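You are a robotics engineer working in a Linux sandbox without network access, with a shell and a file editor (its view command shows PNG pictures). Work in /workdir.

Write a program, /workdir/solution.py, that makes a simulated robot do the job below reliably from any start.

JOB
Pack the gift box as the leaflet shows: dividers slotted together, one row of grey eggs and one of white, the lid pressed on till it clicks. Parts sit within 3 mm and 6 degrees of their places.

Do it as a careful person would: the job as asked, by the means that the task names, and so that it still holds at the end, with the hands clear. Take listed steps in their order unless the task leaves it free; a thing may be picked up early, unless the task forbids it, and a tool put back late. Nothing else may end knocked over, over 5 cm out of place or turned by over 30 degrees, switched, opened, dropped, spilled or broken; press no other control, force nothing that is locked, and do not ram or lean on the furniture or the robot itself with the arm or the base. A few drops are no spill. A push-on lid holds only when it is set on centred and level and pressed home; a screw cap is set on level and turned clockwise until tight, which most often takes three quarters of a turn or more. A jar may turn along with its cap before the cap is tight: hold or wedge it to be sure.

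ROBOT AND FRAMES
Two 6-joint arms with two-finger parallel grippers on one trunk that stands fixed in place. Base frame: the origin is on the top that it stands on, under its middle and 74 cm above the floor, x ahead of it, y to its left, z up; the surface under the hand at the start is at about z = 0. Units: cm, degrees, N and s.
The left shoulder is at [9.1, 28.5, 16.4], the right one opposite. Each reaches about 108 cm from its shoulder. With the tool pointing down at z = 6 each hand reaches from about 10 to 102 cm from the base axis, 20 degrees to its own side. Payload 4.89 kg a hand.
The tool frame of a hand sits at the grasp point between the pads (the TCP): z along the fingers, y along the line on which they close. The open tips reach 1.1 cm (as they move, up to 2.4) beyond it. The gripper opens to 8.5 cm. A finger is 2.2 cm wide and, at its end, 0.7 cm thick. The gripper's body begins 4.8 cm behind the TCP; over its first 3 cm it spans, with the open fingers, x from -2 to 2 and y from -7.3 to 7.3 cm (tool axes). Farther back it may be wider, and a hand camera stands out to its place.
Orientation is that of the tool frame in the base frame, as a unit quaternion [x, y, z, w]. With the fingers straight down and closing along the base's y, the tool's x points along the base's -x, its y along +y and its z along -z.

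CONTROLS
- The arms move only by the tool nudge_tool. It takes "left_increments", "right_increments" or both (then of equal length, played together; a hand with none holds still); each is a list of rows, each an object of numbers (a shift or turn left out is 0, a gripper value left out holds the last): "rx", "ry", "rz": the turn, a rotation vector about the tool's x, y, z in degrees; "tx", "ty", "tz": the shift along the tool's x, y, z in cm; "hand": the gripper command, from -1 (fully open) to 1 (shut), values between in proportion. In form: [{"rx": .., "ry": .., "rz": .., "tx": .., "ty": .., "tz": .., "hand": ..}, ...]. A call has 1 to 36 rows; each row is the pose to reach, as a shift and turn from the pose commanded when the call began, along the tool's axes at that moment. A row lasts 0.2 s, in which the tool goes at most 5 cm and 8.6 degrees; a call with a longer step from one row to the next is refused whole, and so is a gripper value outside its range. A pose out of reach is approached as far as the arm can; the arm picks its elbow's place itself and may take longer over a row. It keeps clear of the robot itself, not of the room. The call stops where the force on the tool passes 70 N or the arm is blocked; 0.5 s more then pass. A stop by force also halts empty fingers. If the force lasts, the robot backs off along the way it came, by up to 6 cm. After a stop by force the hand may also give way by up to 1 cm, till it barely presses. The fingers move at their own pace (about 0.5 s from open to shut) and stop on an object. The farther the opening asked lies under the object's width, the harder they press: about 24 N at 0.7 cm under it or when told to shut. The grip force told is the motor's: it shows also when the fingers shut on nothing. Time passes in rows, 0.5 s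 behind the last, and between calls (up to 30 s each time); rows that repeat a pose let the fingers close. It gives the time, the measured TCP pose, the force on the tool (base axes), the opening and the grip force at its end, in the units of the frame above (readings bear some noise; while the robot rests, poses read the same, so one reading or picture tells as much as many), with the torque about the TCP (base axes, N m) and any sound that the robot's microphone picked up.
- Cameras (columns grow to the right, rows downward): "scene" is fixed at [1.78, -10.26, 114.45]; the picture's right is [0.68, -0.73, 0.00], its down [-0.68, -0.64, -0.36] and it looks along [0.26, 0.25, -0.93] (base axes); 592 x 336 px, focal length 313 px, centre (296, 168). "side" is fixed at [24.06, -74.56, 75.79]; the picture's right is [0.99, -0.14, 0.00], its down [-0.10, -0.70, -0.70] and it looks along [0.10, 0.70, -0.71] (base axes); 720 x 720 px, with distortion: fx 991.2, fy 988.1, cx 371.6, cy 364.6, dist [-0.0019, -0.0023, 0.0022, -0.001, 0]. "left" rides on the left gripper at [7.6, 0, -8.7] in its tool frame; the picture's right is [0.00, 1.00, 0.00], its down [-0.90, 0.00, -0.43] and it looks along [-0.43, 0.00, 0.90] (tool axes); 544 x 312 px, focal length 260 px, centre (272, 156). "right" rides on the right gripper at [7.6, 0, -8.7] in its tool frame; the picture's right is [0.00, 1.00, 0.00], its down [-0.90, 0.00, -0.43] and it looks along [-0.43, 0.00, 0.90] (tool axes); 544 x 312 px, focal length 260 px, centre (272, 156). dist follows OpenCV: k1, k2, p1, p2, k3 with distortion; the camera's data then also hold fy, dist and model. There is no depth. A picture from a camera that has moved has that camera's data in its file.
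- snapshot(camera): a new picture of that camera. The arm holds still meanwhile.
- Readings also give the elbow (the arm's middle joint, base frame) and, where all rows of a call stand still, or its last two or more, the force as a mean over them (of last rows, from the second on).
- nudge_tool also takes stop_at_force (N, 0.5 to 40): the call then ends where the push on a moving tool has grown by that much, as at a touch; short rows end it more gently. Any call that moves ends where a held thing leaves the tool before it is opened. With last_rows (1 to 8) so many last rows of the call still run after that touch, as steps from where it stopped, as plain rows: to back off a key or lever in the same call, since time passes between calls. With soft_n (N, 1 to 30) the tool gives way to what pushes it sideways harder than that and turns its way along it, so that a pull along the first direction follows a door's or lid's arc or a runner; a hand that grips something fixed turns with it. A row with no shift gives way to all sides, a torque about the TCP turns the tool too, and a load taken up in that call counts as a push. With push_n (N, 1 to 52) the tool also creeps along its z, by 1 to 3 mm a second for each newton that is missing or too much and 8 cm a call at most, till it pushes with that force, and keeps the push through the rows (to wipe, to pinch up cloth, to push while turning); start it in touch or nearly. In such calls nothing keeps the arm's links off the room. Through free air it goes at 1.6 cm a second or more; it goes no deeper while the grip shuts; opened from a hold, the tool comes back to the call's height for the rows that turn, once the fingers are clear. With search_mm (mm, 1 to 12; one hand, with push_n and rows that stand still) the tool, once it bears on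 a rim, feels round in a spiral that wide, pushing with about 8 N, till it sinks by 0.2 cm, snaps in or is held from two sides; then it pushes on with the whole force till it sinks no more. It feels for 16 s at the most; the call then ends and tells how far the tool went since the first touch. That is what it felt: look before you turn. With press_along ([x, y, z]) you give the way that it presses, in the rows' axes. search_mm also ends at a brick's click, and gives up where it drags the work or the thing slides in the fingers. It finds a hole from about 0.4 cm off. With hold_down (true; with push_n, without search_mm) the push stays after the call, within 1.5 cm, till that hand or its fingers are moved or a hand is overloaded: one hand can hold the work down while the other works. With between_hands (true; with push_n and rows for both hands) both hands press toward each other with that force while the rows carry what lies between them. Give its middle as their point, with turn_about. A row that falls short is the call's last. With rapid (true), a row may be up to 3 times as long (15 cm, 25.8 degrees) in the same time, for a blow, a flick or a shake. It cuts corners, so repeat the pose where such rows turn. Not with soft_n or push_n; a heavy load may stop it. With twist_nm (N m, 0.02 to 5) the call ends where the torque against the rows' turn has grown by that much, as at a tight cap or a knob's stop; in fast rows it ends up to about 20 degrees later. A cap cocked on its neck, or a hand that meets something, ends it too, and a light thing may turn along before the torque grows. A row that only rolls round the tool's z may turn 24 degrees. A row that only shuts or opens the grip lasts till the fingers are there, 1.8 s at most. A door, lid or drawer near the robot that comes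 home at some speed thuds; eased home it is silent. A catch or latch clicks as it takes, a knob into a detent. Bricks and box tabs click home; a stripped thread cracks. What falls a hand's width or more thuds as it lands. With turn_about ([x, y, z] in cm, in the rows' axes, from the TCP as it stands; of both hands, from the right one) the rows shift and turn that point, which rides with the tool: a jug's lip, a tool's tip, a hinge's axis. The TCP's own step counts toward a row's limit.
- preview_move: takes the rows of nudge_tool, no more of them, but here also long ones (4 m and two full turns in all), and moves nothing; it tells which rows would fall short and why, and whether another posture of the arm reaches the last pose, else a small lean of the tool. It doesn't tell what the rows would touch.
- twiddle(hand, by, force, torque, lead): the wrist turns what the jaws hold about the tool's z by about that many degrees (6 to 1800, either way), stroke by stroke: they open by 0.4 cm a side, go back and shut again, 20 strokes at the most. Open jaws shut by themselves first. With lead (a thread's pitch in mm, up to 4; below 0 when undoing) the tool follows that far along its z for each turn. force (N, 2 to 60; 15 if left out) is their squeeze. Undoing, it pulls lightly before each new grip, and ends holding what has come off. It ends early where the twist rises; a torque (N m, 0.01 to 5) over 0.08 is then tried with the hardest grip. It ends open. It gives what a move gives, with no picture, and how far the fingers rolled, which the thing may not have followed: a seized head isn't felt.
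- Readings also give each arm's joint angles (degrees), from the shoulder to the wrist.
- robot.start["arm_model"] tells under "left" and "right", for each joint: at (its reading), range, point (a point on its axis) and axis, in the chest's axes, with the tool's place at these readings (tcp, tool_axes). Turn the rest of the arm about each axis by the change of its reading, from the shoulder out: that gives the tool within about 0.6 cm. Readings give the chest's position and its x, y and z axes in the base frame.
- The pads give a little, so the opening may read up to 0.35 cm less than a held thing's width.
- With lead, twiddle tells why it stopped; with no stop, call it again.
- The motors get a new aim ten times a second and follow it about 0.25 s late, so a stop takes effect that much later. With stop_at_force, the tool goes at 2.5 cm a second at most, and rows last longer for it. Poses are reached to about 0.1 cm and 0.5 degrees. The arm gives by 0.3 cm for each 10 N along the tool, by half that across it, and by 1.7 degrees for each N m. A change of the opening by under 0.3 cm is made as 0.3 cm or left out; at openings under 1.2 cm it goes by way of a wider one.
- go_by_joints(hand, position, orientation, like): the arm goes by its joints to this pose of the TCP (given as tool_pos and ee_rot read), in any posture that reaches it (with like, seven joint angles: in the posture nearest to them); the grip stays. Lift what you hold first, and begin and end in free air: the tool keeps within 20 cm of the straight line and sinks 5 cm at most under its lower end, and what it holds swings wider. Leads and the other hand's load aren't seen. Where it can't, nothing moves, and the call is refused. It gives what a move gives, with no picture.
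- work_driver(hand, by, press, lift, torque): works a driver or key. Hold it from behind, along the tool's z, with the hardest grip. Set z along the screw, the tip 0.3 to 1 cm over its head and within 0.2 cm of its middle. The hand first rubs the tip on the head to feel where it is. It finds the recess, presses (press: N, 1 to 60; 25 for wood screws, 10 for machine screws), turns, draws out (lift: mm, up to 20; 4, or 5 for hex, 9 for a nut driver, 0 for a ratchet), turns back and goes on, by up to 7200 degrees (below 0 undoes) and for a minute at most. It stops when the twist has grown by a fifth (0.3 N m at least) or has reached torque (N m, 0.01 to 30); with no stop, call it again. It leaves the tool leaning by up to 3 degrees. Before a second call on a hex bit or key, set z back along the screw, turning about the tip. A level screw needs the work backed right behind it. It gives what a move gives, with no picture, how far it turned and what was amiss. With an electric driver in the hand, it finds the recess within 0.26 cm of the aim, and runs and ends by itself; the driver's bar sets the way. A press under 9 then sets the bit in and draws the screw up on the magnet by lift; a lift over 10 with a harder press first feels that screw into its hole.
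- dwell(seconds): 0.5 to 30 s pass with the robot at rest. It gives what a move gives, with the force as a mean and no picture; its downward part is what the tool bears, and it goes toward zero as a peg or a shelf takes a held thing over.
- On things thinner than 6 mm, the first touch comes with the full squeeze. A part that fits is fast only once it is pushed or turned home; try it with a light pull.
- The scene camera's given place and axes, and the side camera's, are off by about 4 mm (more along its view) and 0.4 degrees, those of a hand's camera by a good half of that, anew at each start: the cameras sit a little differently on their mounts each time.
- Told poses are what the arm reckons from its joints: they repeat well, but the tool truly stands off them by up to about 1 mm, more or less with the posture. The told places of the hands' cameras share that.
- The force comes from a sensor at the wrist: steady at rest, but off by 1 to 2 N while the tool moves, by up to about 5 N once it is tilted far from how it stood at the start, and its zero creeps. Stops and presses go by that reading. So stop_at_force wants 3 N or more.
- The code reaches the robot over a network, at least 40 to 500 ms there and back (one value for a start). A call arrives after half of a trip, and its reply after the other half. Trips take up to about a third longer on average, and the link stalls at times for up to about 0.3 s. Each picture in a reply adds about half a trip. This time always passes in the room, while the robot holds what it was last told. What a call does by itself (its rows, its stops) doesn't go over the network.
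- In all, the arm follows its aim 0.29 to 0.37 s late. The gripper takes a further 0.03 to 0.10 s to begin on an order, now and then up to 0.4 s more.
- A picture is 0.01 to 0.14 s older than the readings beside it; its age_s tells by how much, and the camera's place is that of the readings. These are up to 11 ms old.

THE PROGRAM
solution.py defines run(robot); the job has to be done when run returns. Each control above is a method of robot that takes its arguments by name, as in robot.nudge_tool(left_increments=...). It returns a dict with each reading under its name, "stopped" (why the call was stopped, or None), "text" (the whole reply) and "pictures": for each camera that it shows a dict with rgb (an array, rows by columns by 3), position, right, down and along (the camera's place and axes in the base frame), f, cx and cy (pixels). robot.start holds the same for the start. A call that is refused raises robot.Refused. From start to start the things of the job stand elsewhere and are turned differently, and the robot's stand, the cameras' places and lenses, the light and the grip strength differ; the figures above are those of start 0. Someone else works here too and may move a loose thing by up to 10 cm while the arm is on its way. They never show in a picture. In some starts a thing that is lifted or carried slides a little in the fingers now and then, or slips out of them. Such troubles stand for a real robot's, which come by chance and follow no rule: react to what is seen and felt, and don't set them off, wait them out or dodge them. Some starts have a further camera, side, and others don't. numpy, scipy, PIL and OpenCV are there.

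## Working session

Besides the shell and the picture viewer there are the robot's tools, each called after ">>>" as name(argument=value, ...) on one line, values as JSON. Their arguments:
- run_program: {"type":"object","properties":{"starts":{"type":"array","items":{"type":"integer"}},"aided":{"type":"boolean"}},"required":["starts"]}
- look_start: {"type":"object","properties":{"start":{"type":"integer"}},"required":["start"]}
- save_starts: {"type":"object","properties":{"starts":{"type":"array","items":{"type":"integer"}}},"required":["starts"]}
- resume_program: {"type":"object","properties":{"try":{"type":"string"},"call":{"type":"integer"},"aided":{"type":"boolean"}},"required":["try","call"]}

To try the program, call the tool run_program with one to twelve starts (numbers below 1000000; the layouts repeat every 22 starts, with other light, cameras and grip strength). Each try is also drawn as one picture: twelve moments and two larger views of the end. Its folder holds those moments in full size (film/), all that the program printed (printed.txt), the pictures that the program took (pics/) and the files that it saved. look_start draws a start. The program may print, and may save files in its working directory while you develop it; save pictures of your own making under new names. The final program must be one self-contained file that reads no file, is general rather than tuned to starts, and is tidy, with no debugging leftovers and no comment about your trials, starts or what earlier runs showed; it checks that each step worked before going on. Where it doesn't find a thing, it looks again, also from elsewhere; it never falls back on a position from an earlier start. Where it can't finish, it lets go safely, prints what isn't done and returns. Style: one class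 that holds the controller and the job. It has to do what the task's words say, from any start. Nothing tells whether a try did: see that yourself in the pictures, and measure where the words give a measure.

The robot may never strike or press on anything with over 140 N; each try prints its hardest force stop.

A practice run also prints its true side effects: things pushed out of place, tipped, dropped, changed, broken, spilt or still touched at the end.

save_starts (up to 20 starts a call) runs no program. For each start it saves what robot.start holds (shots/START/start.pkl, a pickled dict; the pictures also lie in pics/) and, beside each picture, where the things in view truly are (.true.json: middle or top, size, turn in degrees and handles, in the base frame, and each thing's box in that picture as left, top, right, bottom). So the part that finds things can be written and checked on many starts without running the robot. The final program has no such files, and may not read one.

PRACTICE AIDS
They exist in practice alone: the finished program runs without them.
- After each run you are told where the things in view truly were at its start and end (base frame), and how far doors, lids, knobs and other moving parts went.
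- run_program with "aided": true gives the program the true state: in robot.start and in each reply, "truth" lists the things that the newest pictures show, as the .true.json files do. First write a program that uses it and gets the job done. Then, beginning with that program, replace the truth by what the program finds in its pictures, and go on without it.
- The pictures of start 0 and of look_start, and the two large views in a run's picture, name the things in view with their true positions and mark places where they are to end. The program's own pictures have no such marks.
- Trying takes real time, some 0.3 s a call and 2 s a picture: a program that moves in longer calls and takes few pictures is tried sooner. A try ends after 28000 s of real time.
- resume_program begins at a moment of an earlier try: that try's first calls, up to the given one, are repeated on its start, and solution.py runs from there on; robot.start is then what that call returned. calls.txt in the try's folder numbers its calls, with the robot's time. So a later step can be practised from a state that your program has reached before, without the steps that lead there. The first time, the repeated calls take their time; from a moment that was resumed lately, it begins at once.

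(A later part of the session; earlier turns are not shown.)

```bash
cd /workdir/src; cat p3.py
```

```text
    # ----------------------------------------------------------------- finding

    def viewpoints(self, hand, point, distance, yaws, pitches):
        """Poses from which a hand's camera sees a point from a distance, and their costs. The
        first yaw and the first pitch are those wished for. The other hand keeps room to lower a load."""
        turns = np.array([(*point[:3], yaw, pitch, 0) for pitch in pitches for yaw in yaws])
        poses = compose(turns, (7.6 - 0.24 * distance, 0, 0.97 * distance - 8.7, 0, 0, 0))
        state = self.opening(hand), self.load[hand]
        room = np.minimum(self.own_room(hand, poses, *state, FREE_HEIGHT), self.spare_room(hand, poses, *state))
        if self.load[OTHER[hand]]:
            for height in (0, -9):
                room[self.shared_room(hand, poses, *state, raised(self.pose(OTHER[hand]), height)) < 1.7] = -9
        cost = np.abs(wrap(turns[:, 3] - yaws[0])) / 60 + np.abs(turns[:, 4] - pitches[0]) / 12
        return poses, np.where(room > -0.5, cost + 4 * np.maximum(1 - room, 0), 30)

    def view(self, hand, *wishes):
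        """Takes a picture from the best of the viewpoints; gives none if none can be reached."""
        poses, costs = self.viewpoints(hand, *wishes)
        for index in np.argsort(costs)[:4]:
            if costs[index] < 30 and self.reach(hand, poses[index]):
                return [self.look(hand)]
        return []

    def look_around(self, point, distance, yaws, pitches, hands=HANDS):
        """Pictures of a point from several sides, by the hand that gets there best."""
        wishes = [(point, distance, yaw + np.array([0, -20, 20, -45, 45]), pitches) for yaw in yaws]
        hand = min(hands, key=lambda hand: sum(self.viewpoints(hand, *wish)[1].min() for wish in wishes)
                   + 2 * (hand != self.active))
        wishes.sort(key=lambda wish: wrap(wish[2][0] - self.arm(hand, (*point[:2], 20, 0, 0, 0))[2][0]))
        pictures = [picture for wish in wishes for picture in self.view(hand, *wish)]
        if not pictures:
            raise RuntimeError('no camera gets to the place')
        return pictures

    def track(self, pictures, thing, freedom):
        """Corrects a thing's pose, if it is seen near there."""
        fit = self.best_fit(pictures, thing.kind, thing.pose, freedom)
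        if fit.support >= SUPPORT[thing.kind]:
            thing.pose = facing(fit.pose, thing.pose)
        return fit.support >= SUPPORT[thing.kind]

    def spot_box(self, pictures):
        """The box, roughly, from its colour in some pictures."""
        pose, _ = self.search(pictures, 'box', [self.off_leaflet(picture) for picture in pictures])
        if pose is None:
            raise RuntimeError('the box is not seen')
        return SimpleNamespace(kind='box', pose=facing(pose, self.box.pose) if self.box else pose)

    def find_box(self, pictures):
        if not self.track(pictures, self.box, LYING['box']):
            box = self.spot_box(pictures)
            if not self.track(pictures, box, LYING['box']):
                raise RuntimeError('the box is not seen clearly')
            self.box = box

    def calibrate(self, hand):
        """Finds how a hand's camera sits on its mount, by looking at the box from all sides."""
        given = self.mount[hand]
        yaws = self.box.pose[3] + np.array([[45, 225], [135, 315]])
        pictures = [picture for distance, sides in zip((24, 32), yaws)
                    for picture in self.look_around(self.box.pose, distance, sides, (12, 0, 25, -15), [hand])]
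        for start in (self.box, self.spot_box(pictures)):
            fit = self.fit(pictures, 'box', start.pose, (1, 1, 0, 5, 0, 0), 1.2, camera_freedom=0.4)
            if fit.support > 0.8:
                self.box.pose = fit.pose
                return
            self.mount[hand] = given
        raise RuntimeError(f'the pictures of the {hand} camera do not agree')

    def inside(self):
        return [SimpleNamespace(kind=kind, pose=compose(self.box.pose, spot)) for kind, spot in self.packed]

    def slot_contrast(self, pictures, kind, pose):
        """How clearly a divider's slots show where a pose puts them."""
        shifts = lattice(np.arange(-0.75, 0.8, 0.05), [0], [0])
        points = carry(matrix(pose), SLOTS[kind] + shifts[:, None])
        total = 0
        for picture in pictures:
            pixels = self.project(picture, points)[0].astype(np.float32)
            colours = cv2.remap(picture.rgb, pixels, None, cv2.INTER_LINEAR)
            seen = cv2.remap(picture.seen.astype(np.uint8), pixels, None, cv2.INTER_NEAREST)
            yellow = colours @ (-0.3, 1.3, -1)
            dips = (np.minimum(yellow[:-20], yellow[20:]) - yellow[10:-10]) * (seen[:-20] & seen[20:])
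            total += dips.mean(1).max()
        return total

    def refine(self, pictures, kind, pose, freedom):
        """A fit of a divider or the lid, with a merit that also counts how much of it has its colour."""
        fit = self.fit(pictures, kind, self.best_fit(pictures, kind, pose, freedom).pose, freedom, 0.4)
        frame, inner = matrix(fit.pose), PROBES[kind][0]
        points = carry(frame, inner[self.exposed(kind, frame, inner)])
        shares = [(self.share(p, points, self.coloured(kind, p.rgb) & p.seen), self.share(p, points, p.seen))
                  for p in pictures]
        coloured, seen = np.sum(shares, 0)
        fit.merit = fit.support + coloured / max(seen, 0.3)
        return fit

    def locate(self, pictures, kind, masks):
        """The best fit of a divider or the lid within masks of some pictures, or None."""
        fits = []
        for _ in range(3):
            pose = self.search(pictures, kind, masks)[0]
            for roll in () if pose is None else (0, 45, 90, 135) if kind in DIVIDERS else (0, -15, 15):
                fits.append(self.refine(pictures, kind, compose(pose, (0, 0, 0, 0, 0, roll)), FALLEN))
                if fits[-1].merit > 1.7:
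                    return fits[-1]
        return max(fits, key=lambda fit: fit.merit, default=None)

    def settled(self, pictures, kind, fit):
        """The pose of a divider or lid put the right way up, and level if that fits as well
        and it stands or lies on the top."""
        level = np.r_[fit.pose[:4], 0, 90 * np.round(fit.pose[5] / 90)]
        plain = self.refine(pictures, kind, level, (0.4, 0.6, 0.4, 3, 0, 0))
        propped = abs(level[5]) == 90 and level[2] > 1
        pose = plain.pose if plain.merit > fit.merit - 0.08 and not propped else fit.pose
        if kind == 'lid':
            return pose
        ways = pose, compose(pose, (0, 0, 0, 0, 0, 180))
        if abs(matrix(pose)[2, 2]) > 0.9:
            return max(ways, key=lambda way: matrix(way)[2, 2])
        return max(ways, key=lambda way: self.slot_contrast(pictures, kind, way))

    def poses_of(self, pictures, kind):
        """The poses at which some pictures show things of a kind that are not packed."""
        if kind in EGGS:
            fits = [fit for picture in pictures for fit in self.eggs_in(picture, kind)]
            return [fit.pose for fit in sorted(fits, key=lambda fit: -fit.support)]
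        rivals = {'lid': ['box'], 'long': [], 'short': ['long']}[kind]
        known = self.inside() + [t for t in (self.box, *self.things) if t.kind in rivals]
        poses = []
        for _ in range(sum(k == kind and (k, spot) not in self.packed for k, spot in SPOTS)):
            masks = [self.off_leaflet(picture) for picture in pictures]
            for picture, mask in zip(pictures, masks):
                for middle, (length, width, height), _ in self.blocks(known):
                    corners = lattice(*np.outer(np.add((length, width, height), 0.3), (-1, 1)))
                    mask &= ~self.cover(picture, carry(matrix(middle), corners))
            fit = self.locate(pictures, kind, masks)
            if fit is None or fit.support < SUPPORT[kind]:
                break
            poses.append(self.settled(pictures, kind, fit))
            known.append(SimpleNamespace(kind=kind, pose=poses[-1]))
        return poses

    def take_stock(self, pictures, point, radius):
        """Finds anew the loose parts within a radius of a point."""
        for kind in dict.fromkeys(kind for kind, spot in SPOTS if (kind, spot) not in self.packed):
            found = [SimpleNamespace(kind=kind, pose=pose) for pose in self.poses_of(pictures, kind)]
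            self.things = [t for t in self.things if t.kind != kind or apart(t.pose, point) > radius]
            for thing in found:
                if all(t.kind != kind or apart(t.pose, thing.pose) > 2 for t in self.things + self.inside()):
                    self.things.append(thing)

    def survey(self):
        """Looks over the whole work top, from other places each time."""
        shift = 6 * min(self.surveys, 1) * CIRCLE[self.surveys * 19 % len(CIRCLE)]
        self.surveys += 1
        pictures = []
        for hand, x, y in VIEWS:
            yaws = self.pose(hand)[3] + np.arange(0, 360, 30)
            pictures += self.view(hand, shift + (x, y, 0), 48, yaws, (12, 0, 25, -15))
        pose, misfit = self.search(pictures, 'leaflet', [picture.seen for picture in pictures])
        if misfit < 0.2:
            self.leaflet = SimpleNamespace(kind='leaflet', pose=pose)
        if self.uncalibrated:
            self.box = self.spot_box(pictures)
        while self.uncalibrated:
            self.calibrate(self.uncalibrated[-1])
            self.uncalibrated.pop()
        self.find_box(pictures)
        self.take_stock(pictures, self.box.pose, np.inf)

    def study(self, point):
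        """Looks closely at what lies about a point of the work top."""
        pictures = self.look_around((*point[:2], 2), 32, point[3] + np.array([50, 130, 270]), (-12, 0, 12, 25))
        if apart(point, self.box.pose) < 15:
            self.track(pictures, self.box, LYING['box'])
        self.take_stock(pictures, np.r_[point[:2], 2], 13)
        plates = [t.pose for t in self.things if t.kind in DIVIDERS and abs(t.pose[2] - RESTING[t.kind]) < 0.5]
        if len(plates) == 3 and max(apart(plate, point) for plate in plates) < 10:
            self.stand = [SimpleNamespace(kind='stand', pose=np.r_[np.mean(plates, 0)[:2], 0, plates[0][3], 0, 0])]

    def find_slope(self, egg):
        """Looks at an egg aslant from two sides, as it can rest with one end up; tells whether it is seen."""
        pictures = self.look_around(egg.pose, 24, egg.pose[3] + np.array([90, 270]), (-25, -12, -36, 0))
        fits = [self.best_fit(pictures, egg.kind, np.r_[egg.pose[:4], pitch, 0], SLOPING) for pitch in (0, 30, -30)]
        fit = max(fits, key=lambda fit: fit.support - abs(fit.pose[4]) / 1000)
        if fit.support >= SUPPORT[egg.kind]:
            egg.pose = facing(np.r_[fit.pose[:4], fit.pose[4] * (abs(fit.pose[4]) > 19), 0], egg.pose)
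        return fit.support >= SUPPORT[egg.kind]

    def forget(self, thing):
        self.things = [t for t in self.things if t is not thing]

    # ---------------------------------------------------------------- choosing

    @staticmethod
    def grips(thing):
        """The ways to hold a thing: the hand's pose on it, the width held, a cost, and whether
        the thing can go into the box when so held. A lying divider is pinched by its long edges,
        with both fingertips at one height."""
        kind, options = thing.kind, []
        lean = np.radians(thing.pose[5])
        across, high = np.abs([[np.sin(lean), np.cos(lean)], [np.cos(lean), np.sin(lean)]]) @ (2.8, 0.3)
        for pitch, flip in product((0, 12, -12, 24, -24, 36, -36), (0, 180)):
            if kind in EGGS:
                for turn, (depth, cost) in product((0, 20, -20, 40, -40, 65, -65, 90), ((0.25, 0), (-0.85, 5))):
                    width = 2 * np.hypot(2.25 * np.cos(np.radians(turn)), 2.75 * np.sin(np.radians(turn)))
                    grip = backed((0, 0, 0, flip + turn, pitch, 0), tip_length(width) - depth)
                    options.append((grip, width, cost + abs(pitch) / 8 + min(abs(turn), 50) / 12, True))
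                continue
            along, height, width = HOLDS[kind]
            for roll in (0, 20, -20, 40, -40, 180) if kind in DIVIDERS else (0,):
                centre = compose((0, 0, 0, flip, 0, roll), (along, 0, height - 1.7, 0, pitch, 0))
                options.append((backed(centre, 1.7), width, abs(pitch) / 3 + min(abs(roll), 60) / 4, roll != 180))
            if kind in DIVIDERS and across > 1.9:
                for (out, cost), end, depth in product(EDGE_HOLDS[kind].items(), (-1, 1), (0.15, 0.35, 0.6)):
                    centre = compose((end * out, 0, 0, 0, 0, -thing.pose[5]), (0, 0, 0, flip, pitch, 0))
                    grip = backed(centre, tip_length(across) - high / 2 - depth)
                    options.append((grip, across, cost - 3 * depth + abs(pitch) / 2, False))
        return [np.array(column) for column in zip(*options)]

    def spare_room(self, hand, poses, opening, load=None):
        """The room that an arm has at each pose when the other one rests where it is best."""
        shared = [self.shared_room(hand, poses, opening, load, rest) for rest in self.rests(OTHER[hand])]
        return np.minimum(self.own_room(hand, poses, opening, load), np.max(shared, 0))

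    def choose(self, things, spot):
        """The best thing, hand and grip for filling a spot of the box."""
        plans = []
        for thing in things:
            neighbours = [TOP, *self.blocks([t for t in (self.box, *self.stand, *self.inside(), *self.things) if t is not thing])]
            options = self.grips(thing)
            from_above = (matrix(thing.pose) @ matrix(options[0]))[:, 2, 2] > 0.7
            grips, widths, costs, direct = (column[from_above] for column in options)
            grasps = compose(thing.pose, grips)
            puts = [compose(compose(self.box.pose, spot), compose(flip, grips)) for flip in (np.zeros(6), HALF_TURN)]
            for hand in HANDS:
                pick = np.min([self.spare_room(hand, p, 6.5)
                               for p in (grasps, raised(grasps, 3), backed(grasps, HOVER))], 0)
                put = np.max([np.minimum(self.spare_room(hand, p, 5), self.spare_room(hand, raised(p, 7), 5))
                              for p in puts], 0)
                room = np.minimum(np.minimum(pick, np.where(direct, put, 9)), 1.5)
                for index in np.flatnonzero(room > -2.5):
                    grasp = grasps[index]
                    tried = sum(0.5 + 0.5 * (h == hand and np.abs(relative(grasp, pose)[3:]).max() < 10)
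                                for h, pose in self.failed if apart(grasp, pose) < 0.7)
                    for play in (2.0, 1.1, 0.6):
                        centres = np.concatenate([self.arm(hand, grasp, widths[index] + p)[0] for p in (0, play)])
                        gap = min(block_gaps(centres[:, JAWS:], RADII[JAWS:], neighbours).min(), 0.4)
                        cost = (costs[index] - 3 * room[index] + 5 * max(-room[index], 0) - 12 * gap + 40 * max(-gap, 0) + 2 / play
                                + 1.2 * (hand != self.active) + 6 * tried)
                        plans.append(SimpleNamespace(cost=cost, thing=thing, hand=hand, grip=grips[index],
                                                     width=widths[index], play=play, direct=direct[index]))
                        if gap == 0.4:
                            break
        if not plans:
            raise RuntimeError(f'no arm reaches the {NAMES[things[0].kind]}')
        return min(plans, key=lambda plan: plan.cost)
```

```bash
cd /workdir/src; cat p4.py; cat dbg.py drop.py
```

```text
    # ------------------------------------------------------------------ taking

    def follow_thing(self, plan):
        """Looks at the thing to be taken; tells how far the pose for grasping it has moved."""
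        thing, before = plan.thing, compose(plan.thing.pose, plan.grip)
        if not self.track([self.look(plan.hand)], thing, LYING[thing.kind]):
            self.forget(thing)
            raise RuntimeError(f'the {NAMES[thing.kind]} is no longer where it was seen')
        change = relative(before, compose(thing.pose, plan.grip))
        return max(np.linalg.norm(change[:3]), abs(change[3]) / 15)

    def approach(self, thing, spot):
        """Chooses how to take a thing, and brings the open hand over it."""
        for _ in range(4):
            plan = self.choose([thing], spot)
            self.active, grasp = plan.hand, compose(thing.pose, plan.grip)
            self.failed.append((plan.hand, grasp))
            self.set_grip(plan.hand, plan.width + plan.play)
            self.travel(plan.hand, backed(grasp, HOVER), [grasp])
            if self.follow_thing(plan) < 0.8:
                return plan
            self.failed.pop()
        raise RuntimeError(f'the {NAMES[thing.kind]} does not keep its place')

    def grasp(self, plan):
        """Goes down over a thing, makes sure that it is still there, and shuts the hand on it."""
        hand, thing = plan.hand, plan.thing
        self.straight(hand, backed(compose(thing.pose, plan.grip), 4.5), stop_at_force=8)
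        if self.follow_thing(plan) > 1.5:
            raise RuntimeError(f'the {NAMES[thing.kind]} was moved')
        grasp = compose(thing.pose, plan.grip)
        self.straight(hand, backed(grasp, 3.5), stop_at_force=8)
        self.straight(hand, grasp, 0.5, stop_at_force=4)
        if apart(self.pose(hand), grasp) > 0.5:
            raise RuntimeError(f'something is in the way beside the {NAMES[thing.kind]}')
        if thing.kind not in DIVIDERS and self.follow_thing(plan) > 0.8:
            raise RuntimeError(f'the {NAMES[thing.kind]} was moved')
        self.set_grip(hand, 0)
        if not 0.55 * plan.width < self.opening(hand) < 1.1 * plan.width + 0.2:
            self.set_grip(hand, plan.width + plan.play)
            raise RuntimeError(f'the {hand} hand did not get hold of the {NAMES[thing.kind]}')
        grip = relative(self.pose(hand), thing.pose) * (1, 0, 1, 1, 1, 1)
        if thing.kind not in EGGS:
            squared = [3] if thing.kind in DIVIDERS and plan.width > 1 else [3, 5]
            grip[squared] = 180 * np.round(grip[squared] / 180)
        self.load[hand] = SimpleNamespace(kind=thing.kind, grip=grip, width=self.opening(hand), origin=self.pose(hand))
        self.forget(thing)
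        self.failed.pop()

    def lift(self, hand):
        """Lifts a load. A divider that lies on the stand is first tipped up about its lower edge,
        as it can be wedged between the ribs."""
        thing = self.held(hand)
        rising, side = np.sign(matrix(thing.pose)[2, 2:0:-1])
        if thing.kind in DIVIDERS and self.opening(hand) > 2.4 and thing.pose[2] > 1.1:
            edge = compose(thing.pose, (0, 0, -1.4 * rising, 0, 0, 0))
            tipped = compose(edge, (0, 0, 0, 0, 0, -20 * rising * side))
            self.straight(hand, compose(tipped, relative(edge, self.pose(hand))), 0.3, stop_at_force=8)
        self.withdraw(hand, 8)

    def held(self, hand):
        load = self.load[hand]
        return SimpleNamespace(kind=load.kind, pose=compose(self.pose(hand), load.grip))

    def meetings(self, giver):
        """Poses of a divider in the air, each with a grip for the other hand, the best first."""
        taker, load = OTHER[giver], self.load[giver]
        plates = np.array([(x, y, 24, yaw, 0, roll) for x in (26, 33, 40) for y in (-12, 0, 12)
                           for yaw in range(0, 360, 30) for roll in (-90, -55, -35, 35, 55, 90)])
        gives, meetings = compose(plates, inverse(load.grip)), []
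        along, height, _ = HOLDS[load.kind]
        for flip in (0, 180):
            grip = compose((0, 0, 0, flip, 0, 0), (along, 0, height, 0, 0, 0))
            takes = compose(plates, grip)
            room = [self.own_room(giver, gives, 4, load, FREE_HEIGHT), self.own_room(giver, backed(gives, HOVER), 4)]
            for poses in (takes, backed(takes, HOVER)):
                between = sphere_gaps(self.arm(taker, poses, 3)[0], RADII, self.arm(giver, gives, 3)[0], RADII)
                room += [self.own_room(taker, poses, 3, None, FREE_HEIGHT), between - 2]
            upright = np.minimum(matrix(gives)[:, 2, 2], matrix(takes)[:, 2, 2])
            merit = np.minimum(room, 2).min(0) + np.minimum(room, 6).mean(0) / 2 + 3 * upright
            meetings += zip(merit, gives, [grip] * len(gives))
        return [(give, grip) for _, give, grip in sorted(meetings, key=lambda meeting: -meeting[0])[:6]]

    def hand_over(self, giver):
        """Passes a divider to the other hand, which takes it by its faces, the right way up."""
        taker, load = OTHER[giver], self.load[giver]
        self.set_grip(taker, 3)
        for give, grip in self.meetings(giver):
            if self.reach(giver, give) and self.reach(taker, backed(compose(self.held(giver).pose, grip), HOVER)):
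                break
        else:
            raise RuntimeError('the hands cannot meet')
        for distance in (5, 0):
            plate = self.held(giver)
            if not self.track([self.look(hand) for hand in HANDS], plate, FALLEN):
                raise RuntimeError(f'the {NAMES[load.kind]} is not seen in the {giver} hand')
            load.grip = relative(self.pose(giver), plate.pose)
            if self.straight(taker, backed(compose(plate.pose, grip), distance), 1, stop_at_force=5):
                raise RuntimeError('the hands touched')
        self.set_grip(taker, 0)
        if not 0.15 < self.opening(taker) < 0.5:
            self.set_grip(taker, 3)
            raise RuntimeError(f'the {taker} hand did not get hold of the {NAMES[load.kind]}')
        self.load[giver] = None
        origin = compose((*load.origin[:2], 1.4, load.origin[3], 0, 0), grip)
        self.load[taker] = SimpleNamespace(kind=load.kind, grip=inverse(grip), width=self.opening(taker), origin=origin)
        self.active = taker
        self.set_grip(giver, load.width + 1.5)
        self.straight(giver, backed(self.pose(giver), HOVER))
        return taker

    # ----------------------------------------------------------------- placing

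    def putting(self, hand, spot):
        """The pose of a hand whose load is at a spot of the box."""
        return compose(compose(self.box.pose, spot), inverse(self.load[hand].grip))

    def measure(self, hand, side_view):
        """Measures how a load sits in its hand and where the box lies under it. A side view from
        the other hand shows the box that a lid covers. For a divider it shows height and slope,
        once it is tied in by the box that both cameras see."""
        held, own = self.held(hand), [self.look(hand)]
        if held.kind == 'lid':
            before, pictures = self.box.pose, own
            if side_view:
                self.find_box(side_view)
                change = relative(before, self.box.pose)
                self.box.pose = compose(before, change * (0.4 if np.linalg.norm(change[:3]) < 0.3 else 1))
        else:
            self.find_box(own)
            tie, pictures = SimpleNamespace(kind='box', pose=self.box.pose), own + side_view
            if side_view and self.track(side_view, tie, TIED):
                side_view[0].pose = compose(self.box.pose, relative(tie.pose, side_view[0].pose))
        if not self.track(pictures, held, HELD[held.kind]) and held.kind not in EGGS:
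            raise RuntimeError(f'the {NAMES[held.kind]} is not seen in the {hand} hand')
        self.load[hand].grip = relative(self.pose(hand), held.pose)

    def align(self, hand, spot):
        """Brings a load to rest just over a spot."""
        kind, other = self.load[hand].kind, OTHER[hand]
        side_view = []
        for _ in range(3):
            goal = self.putting(hand, spot)
            self.travel(hand, raised(goal, 8), [goal])
            if kind not in EGGS:
                place = raised(compose(self.box.pose, spot), 3)
                yaws = place[3] + np.add.outer((90, 270), (0, -20, 20, -40, 40)).ravel()
                side_view = self.view(other, place, 32, yaws, (-30, -20, -40, -8))
            self.measure(hand, side_view)
            if apart(self.putting(hand, spot), goal) < 2:
                break
        for _ in range(3):
            goal = self.putting(hand, spot)
            if self.shared_room(hand, goal, self.opening(hand), self.load[hand], self.pose(other))[0] < 0.5:
                self.travel(hand, self.pose(hand), [goal])
            self.straight(hand, raised(goal, 2.4 if kind == 'lid' else 3.7), stop_at_force=8)
            self.measure(hand, [self.look(other)] if side_view and kind != 'lid' else [])
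            if apart(self.putting(hand, spot), goal) < 0.25:
                break

    def hook_in(self, hand, spot):
        """Leads the end of the long divider that the camera sees between its ribs and up to the
        wall, so that the other end is sure to clear the wall too."""
        end = -np.sign(np.cos(np.radians(self.load[hand].grip[3])))
        corner = np.array([9.25 * end, 0, -1.4, 0, 0, 0])
        for inward, height, slope in ((0.25, 3.5, 5), (0.25, 2.15, 5), (-0.15, 2.15, 5), (-0.15, 2.15, 0)):
            tilted = compose(corner + (-inward * end, 0, height, 0, slope * end, 0), -corner)
            if self.straight(hand, self.putting(hand, compose(spot, tilted)), 0.4, stop_at_force=6):
                return False
        return True

    def lower(self, hand, spot):
        """Lowers a load into a spot; tells whether it went home."""
        kind, goal = self.load[hand].kind, self.putting(hand, spot)
        if kind == 'long':
            if not self.hook_in(hand, spot):
                return False
        else:
            self.straight(hand, np.r_[goal[:2], self.pose(hand)[2], goal[3:]])
        if kind in EGGS:
            tips = (self.arm(hand, goal, self.opening(hand))[0][0, FINGERS:, 2] - RADII[FINGERS:]).min()
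            goal = raised(goal, max(RIM - tips, 0))
            self.straight(hand, goal, 0.5, stop_at_force=5)
            return self.pose(hand)[2] - goal[2] < 0.6
        self.clicked = False
        self.straight(hand, raised(goal, -0.3), 0.3, stop_at_force=6)
        if self.pose(hand)[2] - goal[2] > 0.9:
            return False
        self.rise(hand, -1.8, 0.2, stop_at_force=28 if kind == 'lid' else 12)
        return self.clicked if kind == 'lid' else self.pose(hand)[2] - goal[2] < 0.35

    def let_go(self, hand):
        thing, load, self.load[hand] = self.held(hand), self.load[hand], None
        if load.kind in EGGS:
            thing.pose[2:] = min(thing.pose[2], 2.65), thing.pose[3], 0, 0
        self.things.append(thing)
        self.set_grip(hand, load.width + (0.6 if load.kind in EGGS else 1.3))
        self.withdraw(hand, 8)

    def place(self, hand, spot):
        """Puts a load into a spot, either way round, and lets go."""
        def comfort(way):
            goal = self.putting(hand, way)
            room = self.spare_room(hand, [goal, raised(goal, 8)], self.opening(hand), self.load[hand]).min()
            return min(room, 1.5) - abs(wrap(goal[3] - self.pose(hand)[3])) / 400

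        spot = max(spot, compose(spot, HALF_TURN), key=comfort)
        for x, y in ((0, 0), (0, 0), (0.1, 0.08), (-0.1, -0.08), (-0.1, 0.08), (0.1, -0.08)):
            self.align(hand, spot)
            if self.lower(hand, compose(spot, (x, y, 0, 0, 0, 0))):
                return self.let_go(hand)
            self.rise(hand, 4, 1)
        raise RuntimeError(f'the {NAMES[self.load[hand].kind]} does not go into its place')

    def set_right(self, hand, pose, spot):
        """Brings an egg that has been gripped where it lay in its cell level and to the cell's middle."""
        self.load[hand].grip = relative(self.pose(hand), np.r_[pose[:2], spot[2], pose[3:5], 0]) * (1, 0, 1, 1, 1, 1)
        self.rise(hand, 0.3)
        self.lower(hand, facing(spot, relative(self.box.pose, pose)))
        self.let_go(hand)

    # ----------------------------------------------------------------- the job

    def loose(self, kind, spot, distance):
        """The parts of a kind that lie within a distance of a spot and are not yet known to sit well."""
        return [t for t in self.things if t.kind == kind and apart(t.pose, compose(self.box.pose, spot)) < distance]

    def misfit(self, thing, spot):
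        """How far a part is off its spot, seen from two sides, as a share of what is allowed."""
        kind = thing.kind
        if kind in EGGS:
            self.find_slope(thing)
        pitches = (12, 0, 25) if kind in EGGS else (-25, -12, 0, 12)
        pictures = self.look_around(thing.pose, 26, thing.pose[3] + np.array([90, 270]), pitches)
        if kind != 'lid':
            self.find_box(pictures)
        if not self.track(pictures, thing, PLACED[kind]):
            raise RuntimeError(f'the {NAMES[kind]} is not seen where it was put')
        x, y, z, yaw, pitch, _ = relative(compose(self.box.pose, spot), thing.pose)
        if kind == 'lid':
            return abs(z) / 1.25 if self.clicked else np.inf
        if kind in EGGS:
            return max(np.hypot(x, y) / 0.3, z / 1.1, abs(wrap(yaw, 180)) / 6, abs(pitch) / 6)
        return max(abs(x) / 1.25, abs(y) / 0.45, z / 0.6, abs(wrap(yaw, 180)) / 6, abs(pitch) / 4.4)

    def select(self, kind, spot):
        """The part to take for a spot, after a close look at it. One that lies wrongly there comes first."""
        def candidates():
            return self.loose(kind, spot, 4.4 if kind in EGGS else 11) or self.loose(kind, spot, np.inf)

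        if not candidates():
            self.survey()
        if kind in DIVIDERS and candidates():
            self.study(self.choose(candidates(), spot).thing.pose)
        while candidates():
            thing = self.choose(candidates(), spot).thing
            if kind not in EGGS or self.loose(kind, spot, 0.9) or self.find_slope(thing):
                return thing
            self.forget(thing)
        raise RuntimeError(f'no {NAMES[kind]} is seen')

    def install(self, kind, spot):
        """Fetches a part and puts it into a spot, or sets right an egg that lies in its cell."""
        thing = self.select(kind, spot)
        measured, in_cell = thing.pose, kind in EGGS and self.loose(kind, spot, 0.9) and abs(thing.pose[4]) < 40
        plan = self.approach(thing, spot)
        self.grasp(plan)
        if in_cell and apart(measured, thing.pose) < 0.9:
            self.set_right(plan.hand, measured, spot)
        else:
            self.lift(plan.hand)
            self.place(plan.hand if plan.direct else self.hand_over(plan.hand), spot)

    def free_hands(self):
        """Lifts the hands clear, and sets down what one still holds where it was taken."""
        for hand in HANDS:
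            if self.pose(hand)[2] < 14:
                self.withdraw(hand, 16 - self.pose(hand)[2])
        for hand in HANDS:
            if self.load[hand]:
                origin = self.load[hand].origin
                self.travel(hand, raised(origin, 8), [origin])
                self.straight(hand, origin, 0.5, stop_at_force=4)
                self.let_go(hand)

    def fill(self, kind, spot):
        """Sees to it that a spot holds its part; tells whether it does. A part is set right until
        it sits well within what is allowed; the margin asked for shrinks each time."""
        self.failed, self.caution, troubled, limit = [], 0.0, False, 0.6
        for attempt in range(20):
            try:
                if troubled:
                    self.free_hands()
                if self.uncalibrated or troubled and (attempt % 5 == 0 or self.pose(self.active)[2] > 35):
                    self.survey()
                elif troubled:
                    self.study(self.pose(self.active))
                troubled = False
                for thing in self.loose(kind, spot, 1.5):
                    misfit = self.misfit(thing, spot)
                    if misfit < limit:
                        if misfit > 1:
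                            print(f'A {NAMES[kind]} could not be set as exactly as asked.')
                        self.forget(thing)
                        self.packed.add((kind, spot))
                        return True
                    limit = min(limit + 0.1, 1.3)
                self.install(kind, spot)
            except (RuntimeError, self.robot.Refused) as setback:
                print(f'Setback: {setback}.')
                troubled = True
        return False

    def pack(self):
        """Does the job. Every egg is looked at once more before the lid goes on."""
        for hand in HANDS:
            self.rise(hand, 38 - self.pose(hand)[2], 4)
        for kind, spot in SPOTS[:-1] + SPOTS[3:]:
            if (kind, spot) in self.packed:
                self.packed.remove((kind, spot))
                self.things.append(SimpleNamespace(kind=kind, pose=compose(self.box.pose, spot)))
            if not self.fill(kind, spot):
                print('Not done:', ', '.join(NAMES[k] for k, s in SPOTS if (k, s) not in self.packed))
                break
        for _ in range(3):
            try:
                return self.free_hands()
            except (RuntimeError, self.robot.Refused) as setback:
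                print(f'Setback: {setback}.')


def run(robot):
    Packer(robot).pack()


# ---- debugging layer (not part of the final program)
import pickle, traceback, time
KIND = {'long divider': 'long', 'short divider': 'short', 'grey duck egg': 'grey', 'white duck egg': 'white', 'clear lid': 'lid', 'gift box': 'box', 'leaflet': 'leaflet'}
def true_thing(t):
    k = KIND.get(t['name'])
    if k is None: return None
    p = np.r_[t['centre'], t['yaw'], 0, 0].astype(float)
    if k == 'box': p[2] -= 1.7
    if k == 'lid': p[2] -= 3.1
    if k in EGGS and p[2] < 2.35: p[2] = 2.25
    if k == 'leaflet': p = compose(p + (0, 0, -p[2], 90, 0, 0), (-9.65, 0, 0, 0, 0, 0))
    return SimpleNamespace(kind=k, pose=p, tilt=t['tilt'])
class Spy:
    def __init__(s, robot): s.r = robot; s.start = robot.start; s.Refused = robot.Refused; s.calls = 0
    def snapshot(s, camera): s.calls += 1; s.last = s.r.snapshot(camera=camera); return s.last
    def nudge_tool(s, **k): s.calls += 1; return s.r.nudge_tool(**k)
    def preview_move(s, **k): s.calls += 1; return s.r.preview_move(**k)
F = lambda v, n=2: '[' + ' '.join(f'{x:.{n}f}' for x in v) + ']'
class Logged(Packer):
    def __init__(self, robot):
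        super().__init__(Spy(robot)); self.shots = []; self.log = open('log.txt', 'w'); self.stack = []; self.truth = []; self.fits = []
    def say(self, *a): print(f"{self.reading['time']:6.1f} c{self.robot.calls} p{len(self.shots) - 1}", *a, file=self.log, flush=True)
    def look(self, hand):
        q = super().look(hand); r = self.robot.last
        p = dict(r['pictures'][hand]); p['png'] = cv2.imencode('.png', p.pop('rgb'))[1]
        q.truth = self.truth = [t for t in map(true_thing, r.get('truth') or []) if t]; q.index = len(self.shots)
        p.update(label='/'.join(self.stack[-2:]), hand=hand, reading={**{k: v for k, v in self.reading.items() if k not in ('pictures', 'text')}, 'truth': r.get('truth')},
                 load=self.load[hand] and (self.load[hand].kind, self.load[hand].grip), loads={h: l and vars(l).copy() for h, l in self.load.items()}, tint=self.tint[hand])
        self.shots.append(p); return q
    def error(self, kind, pose, pictures=None):
        T = [t for t in ([t for p in pictures for t in p.truth] if pictures else self.truth) if t.kind == kind]
        if not T: return ''
        t = min(T, key=lambda t: apart(t.pose, pose)); tp = t.pose.copy(); tp[3] = pose[3] + wrap(tp[3] - pose[3], 180)
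        return 'err ' + F(relative(tp, pose)[:4]) + f' tilt {t.tilt}'
    def true_off(self, kind, spot):
        b = [t for t in self.truth if t.kind == 'box']; T = [t for t in self.truth if t.kind == kind]
        if not b or not T: return ''
        place = compose(facing(b[0].pose, self.box.pose), spot); t = min(T, key=lambda t: apart(t.pose, place))
        return F(relative(place, facing(t.pose, place))[:4])
    def track(self, pictures, thing, freedom):
        before = thing.pose.copy(); ok = super().track(pictures, thing, freedom); pose, support = self.last_fit.pose, self.last_fit.support
        self.fits.append(dict(pics=[p.index for p in pictures], poses=[p.pose for p in pictures], kind=thing.kind, before=before, freedom=freedom, pose=pose, support=support, mount=dict(self.mount), where='/'.join(self.stack[-2:])))
        self.say('   ', '/'.join(self.stack[-2:]), thing.kind, f'n{len(pictures)}', 'OK' if ok else 'NO', f'{support:.2f}', F(pose, 1), self.error(thing.kind, pose, pictures)); return ok
    def locate(self, pictures, kind, masks):
        f = super().locate(pictures, kind, masks)
        if f:
            self.fits.append(dict(pics=[p.index for p in pictures], poses=[p.pose for p in pictures], kind=kind, before=f.pose, freedom=FALLEN, pose=f.pose, support=f.support, mount=dict(self.mount), where='/'.join(self.stack[-2:])))
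            self.say('   ', 'locate', kind, f'n{len(pictures)}', f'{f.support:.2f} {f.merit:.2f}', F(f.pose, 1), self.error(kind, f.pose, pictures))
        return f
    def fit(self, *a, **k):
        self.last_plain = super().fit(*a, **k); return self.last_plain
    def best_fit(self, *a, **k):
        self.last_fit = super().best_fit(*a, **k); return self.last_fit
    def follow(self, hand, path, **o):
        start = self.pose(hand)
        try: return super().follow(hand, path, **o)
        except RuntimeError as e:
            if 'short' in str(e) and 'fell' in str(e):
                here = self.pose(hand); st = self.opening(hand), self.load[hand]; k = np.linalg.norm(path[:, :3] - here[:3], axis=1).argmin(); P = path[k:k + 3]
                self.say('    SHORT', hand, 'from', F(start, 0), 'to', F(path[-1], 0), 'at', F(here, 0), 'other', F(self.pose(OTHER[hand]), 0), 'own', F(self.own_room(hand, P, *st)), 'shared', F(self.shared_room(hand, P, *st, self.pose(OTHER[hand]))),
                         self.reading[hand + '_joint angles'], self.reading[OTHER[hand] + '_joint angles'], repr(self.reading['text'][:300]))
            raise
    def nudge(self, hand, rows, **o):
        r = super().nudge(hand, rows, **o)
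        if r or self.reading.get('heard'): self.say('    stop', self.stack[-1:], hand, o, F(self.pose(hand)), self.reading.get('heard', ''), '' if not r or 'as much as was asked' in r else r[:110])
        return r
def wrapped(name, after=None):
    def method(self, *a, **k):
        self.stack.append(name); t0 = time.process_time()
        try:
            r = getattr(Packer, name)(self, *a, **k)
            if after: self.say(name, after(self, r, *a), f'cpu {time.process_time() - t0:.0f}')
            return r
        except (RuntimeError, self.robot.Refused) as e:
            if not hasattr(e, 'told'): e.told = 1; self.say('SETBACK in', self.stack, e)
            raise
        finally: self.stack.pop()
    setattr(Logged, name, method)
wrapped('find_slope', lambda s, r, e: f'{r} {F(e.pose, 1)} {s.error(e.kind, e.pose)}')
for name in ('select', 'study', 'measure', 'align', 'approach', 'free_hands', 'set_right', 'hook_in'): wrapped(name)
wrapped('survey', lambda s, r: F(s.leaflet.pose, 1) if s.leaflet else 'NO LEAFLET')
wrapped('calibrate', lambda s, r, h: f'{h} {F(s.box.pose)} {s.error("box", s.box.pose)} {F(pose_of(s.mount[h]))} support {s.last_plain.support:.2f}')
wrapped('take_stock', lambda s, r, p, *a: ''.join(f'\n        {t.kind} {F(t.pose, 1)} {s.error(t.kind, t.pose, p)}' for t in s.things))
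wrapped('choose', lambda s, r, *a: f'{r.thing.kind} {r.hand} grip {F(r.grip, 1)} play {r.play} cost {r.cost:.1f} direct {r.direct}')
wrapped('grasp', lambda s, r, p: f'opening {s.opening(p.hand)} {F(s.load[p.hand].grip)}')
wrapped('hand_over', lambda s, r, h: f'{F(s.pose(h), 0)} {F(s.pose(r), 0)}')
wrapped('lift', lambda s, r, h: f'opening {s.opening(h)}')
wrapped('lower', lambda s, r, h, spot: f'{r} off {F(relative(compose(s.box.pose, spot), s.held(h).pose))}')
wrapped('misfit', lambda s, r, t, spot: f'{t.kind} {r:.2f} {F(relative(compose(s.box.pose, spot), t.pose))} true {s.true_off(t.kind, spot)}')
wrapped('fill', lambda s, r, k, spot: f'======== {k} {spot[:2]} {r}')
def run(robot):
    p = Logged(robot)
    try: p.pack()
    finally: pickle.dump(p.shots, open('shots.pkl', 'wb')); pickle.dump(p.fits, open('fits.pkl', 'wb'))

# ---- practice harness: drops parts on purpose
DROPS = {'long': 2, 'short': 1, 'grey': 0.4, 'white': 0.4, 'lid': 2}; LAST = 10
RNG = np.random.default_rng(int(time.time()))
def follow_dropping(self, hand, path, **o):
    load = self.load[hand]
    if load and self.to_drop and not o and self.stack[-1] == self.drop_in and not self.load[OTHER[hand]]:
        self.to_drop -= 1
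        if self.stack[-1] == 'lift':
            path = self.path([self.pose(hand), raised(self.pose(hand), RNG.uniform(2.5, 8))], 1.5)
            path[-1] += RNG.normal(size=6) * (0.4, 0.4, 0, 2, 2, 3)
        else: path = path[:RNG.integers(1, min(len(path), 30) + 1)]
        rows = self.rows(hand, path); rows[-1]['hand'] = 1 - 2 * (load.width + 1) / WIDEST
        self.nudge(hand, rows + rows[-1:] * 2); self.load[hand] = None
        self.drop_in = 'lift' if RNG.random() < 0.5 else 'align'
        self.say('DROPPED', load.kind, F(self.pose(hand), 0))
        raise RuntimeError(f'the {NAMES[load.kind]} was dropped for practice')
    return plain_follow(self, hand, path, **o)
plain_follow, plain_fill = Logged.follow, Logged.fill
def fill_dropping(self, kind, spot):
    if (kind, spot) in SPOTS[LAST:]: return False
    self.to_drop = int(DROPS.get(kind, 0) + RNG.random()) * (spot not in self.done); self.done.append(spot)
    self.drop_in = 'lift' if RNG.random() < (0.65 if kind in DIVIDERS else 0.3) else 'align'
    return plain_fill(self, kind, spot)
Logged.follow, Logged.fill, Logged.to_drop, Logged.done = follow_dropping, fill_dropping, 0, []
```

```bash
cd /workdir; cp -r src src_v15; sh src/build.sh; awk 'length>120{print FILENAME": "FNR": "length}' src/p0.py src/k.py src/pc.py src/p1.py src/p2.py src/p3.py src/p4.py; python3 -m pyflakes solution.py 2>&1 | head; python3 - <<'E'
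import ast,re
s=open('/workdir/solution.py').read()
t=ast.parse(s)
names=[]
for n in t.body:
    if isinstance(n,ast.Assign):
        for tg in n.targets:
            for x in ast.walk(tg):
                if isinstance(x,ast.Name): names.append(x.id)
    elif isinstance(n,ast.FunctionDef): names.append(n.name)
    elif isinstance(n,ast.ClassDef):
        names+= [m.name for m in n.body if isinstance(m,ast.FunctionDef)]
for n in names:
    c=len(re.findall(r'\b'+n+r'\b',s))
    if c<2: print('unused',n)
E
cat dev/ed.py; cat dev/judge.py; ls runs
```

```text
src/k.py: 35: 128
src/k.py: 41: 144
src/k.py: 42: 139
src/k.py: 56: 122
src/p2.py: 150: 122
src/p2.py: 171: 123
src/p2.py: 229: 129
src/p3.py: 231: 130
src/p3.py: 250: 131
python3.13: No module named pyflakes
unused __init__
unused run
def sub(f,a,b):
    f='/workdir/src/'+f+'.py'; s=open(f).read(); assert s.count(a)==1,(f,a,s.count(a)); open(f,'w').write(s.replace(a,b))
def between(f,a,b,new):
    f='/workdir/src/'+f+'.py'; s=open(f).read(); i=s.index(a); j=s.index(b,i) if b else len(s); open(f,'w').write(s[:i]+new+s[j:])
import sys; sys.path.insert(0,'/workdir/dev')
from offline import *
for run in sys.argv[1:]:
    sh=shots(run); T=[t for t in map(S.true_thing,sh[-1]['reading']['truth']) if t]; b=[t for t in T if t.kind=='box'][0]; out=[]
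    for t in T:
        if t.kind in('box','leaflet'): continue
        best=min((S.relative(S.compose(S.compose(b.pose,f),s),t.pose) for k,s in S.SPOTS if k==t.kind for f in (np.zeros(6),S.HALF_TURN)),key=lambda e:np.linalg.norm(e[:3]))
        out.append(f"{t.kind[0]}{np.linalg.norm(best[:3]):.2f}/{abs(S.wrap(best[3],180)):.0f}")
    print(run,len(out),*out)
003_start0
004_start2
005_start2
006_start2
007_start0
007_start1
007_start17
007_start7
008_start0
009_start1
009_start11
009_start17
009_start3
009_start4
009_start5
009_start7
009_start8
010_start0
011_start0
011_start3
012_start1
012_start11
012_start5
012_start8
013_start10
013_start2
013_start4
013_start6
013_start7
013_start9
014_start12
014_start13
014_start14
014_start15
014_start16
015_start10
015_start12
015_start14
016_start17
016_start18
016_start19
016_start20
017_start21
017_start22
017_start23
017_start24
017_start25
018_start26
018_start27
018_start28
018_start29
019_start27
019_start32
019_start36
019_start39
019_start40
019_start41
019_start42
019_start43
020_start39
020_start44
020_start45
020_start47
020_start49
020_start58
020_start62
020_start65
```

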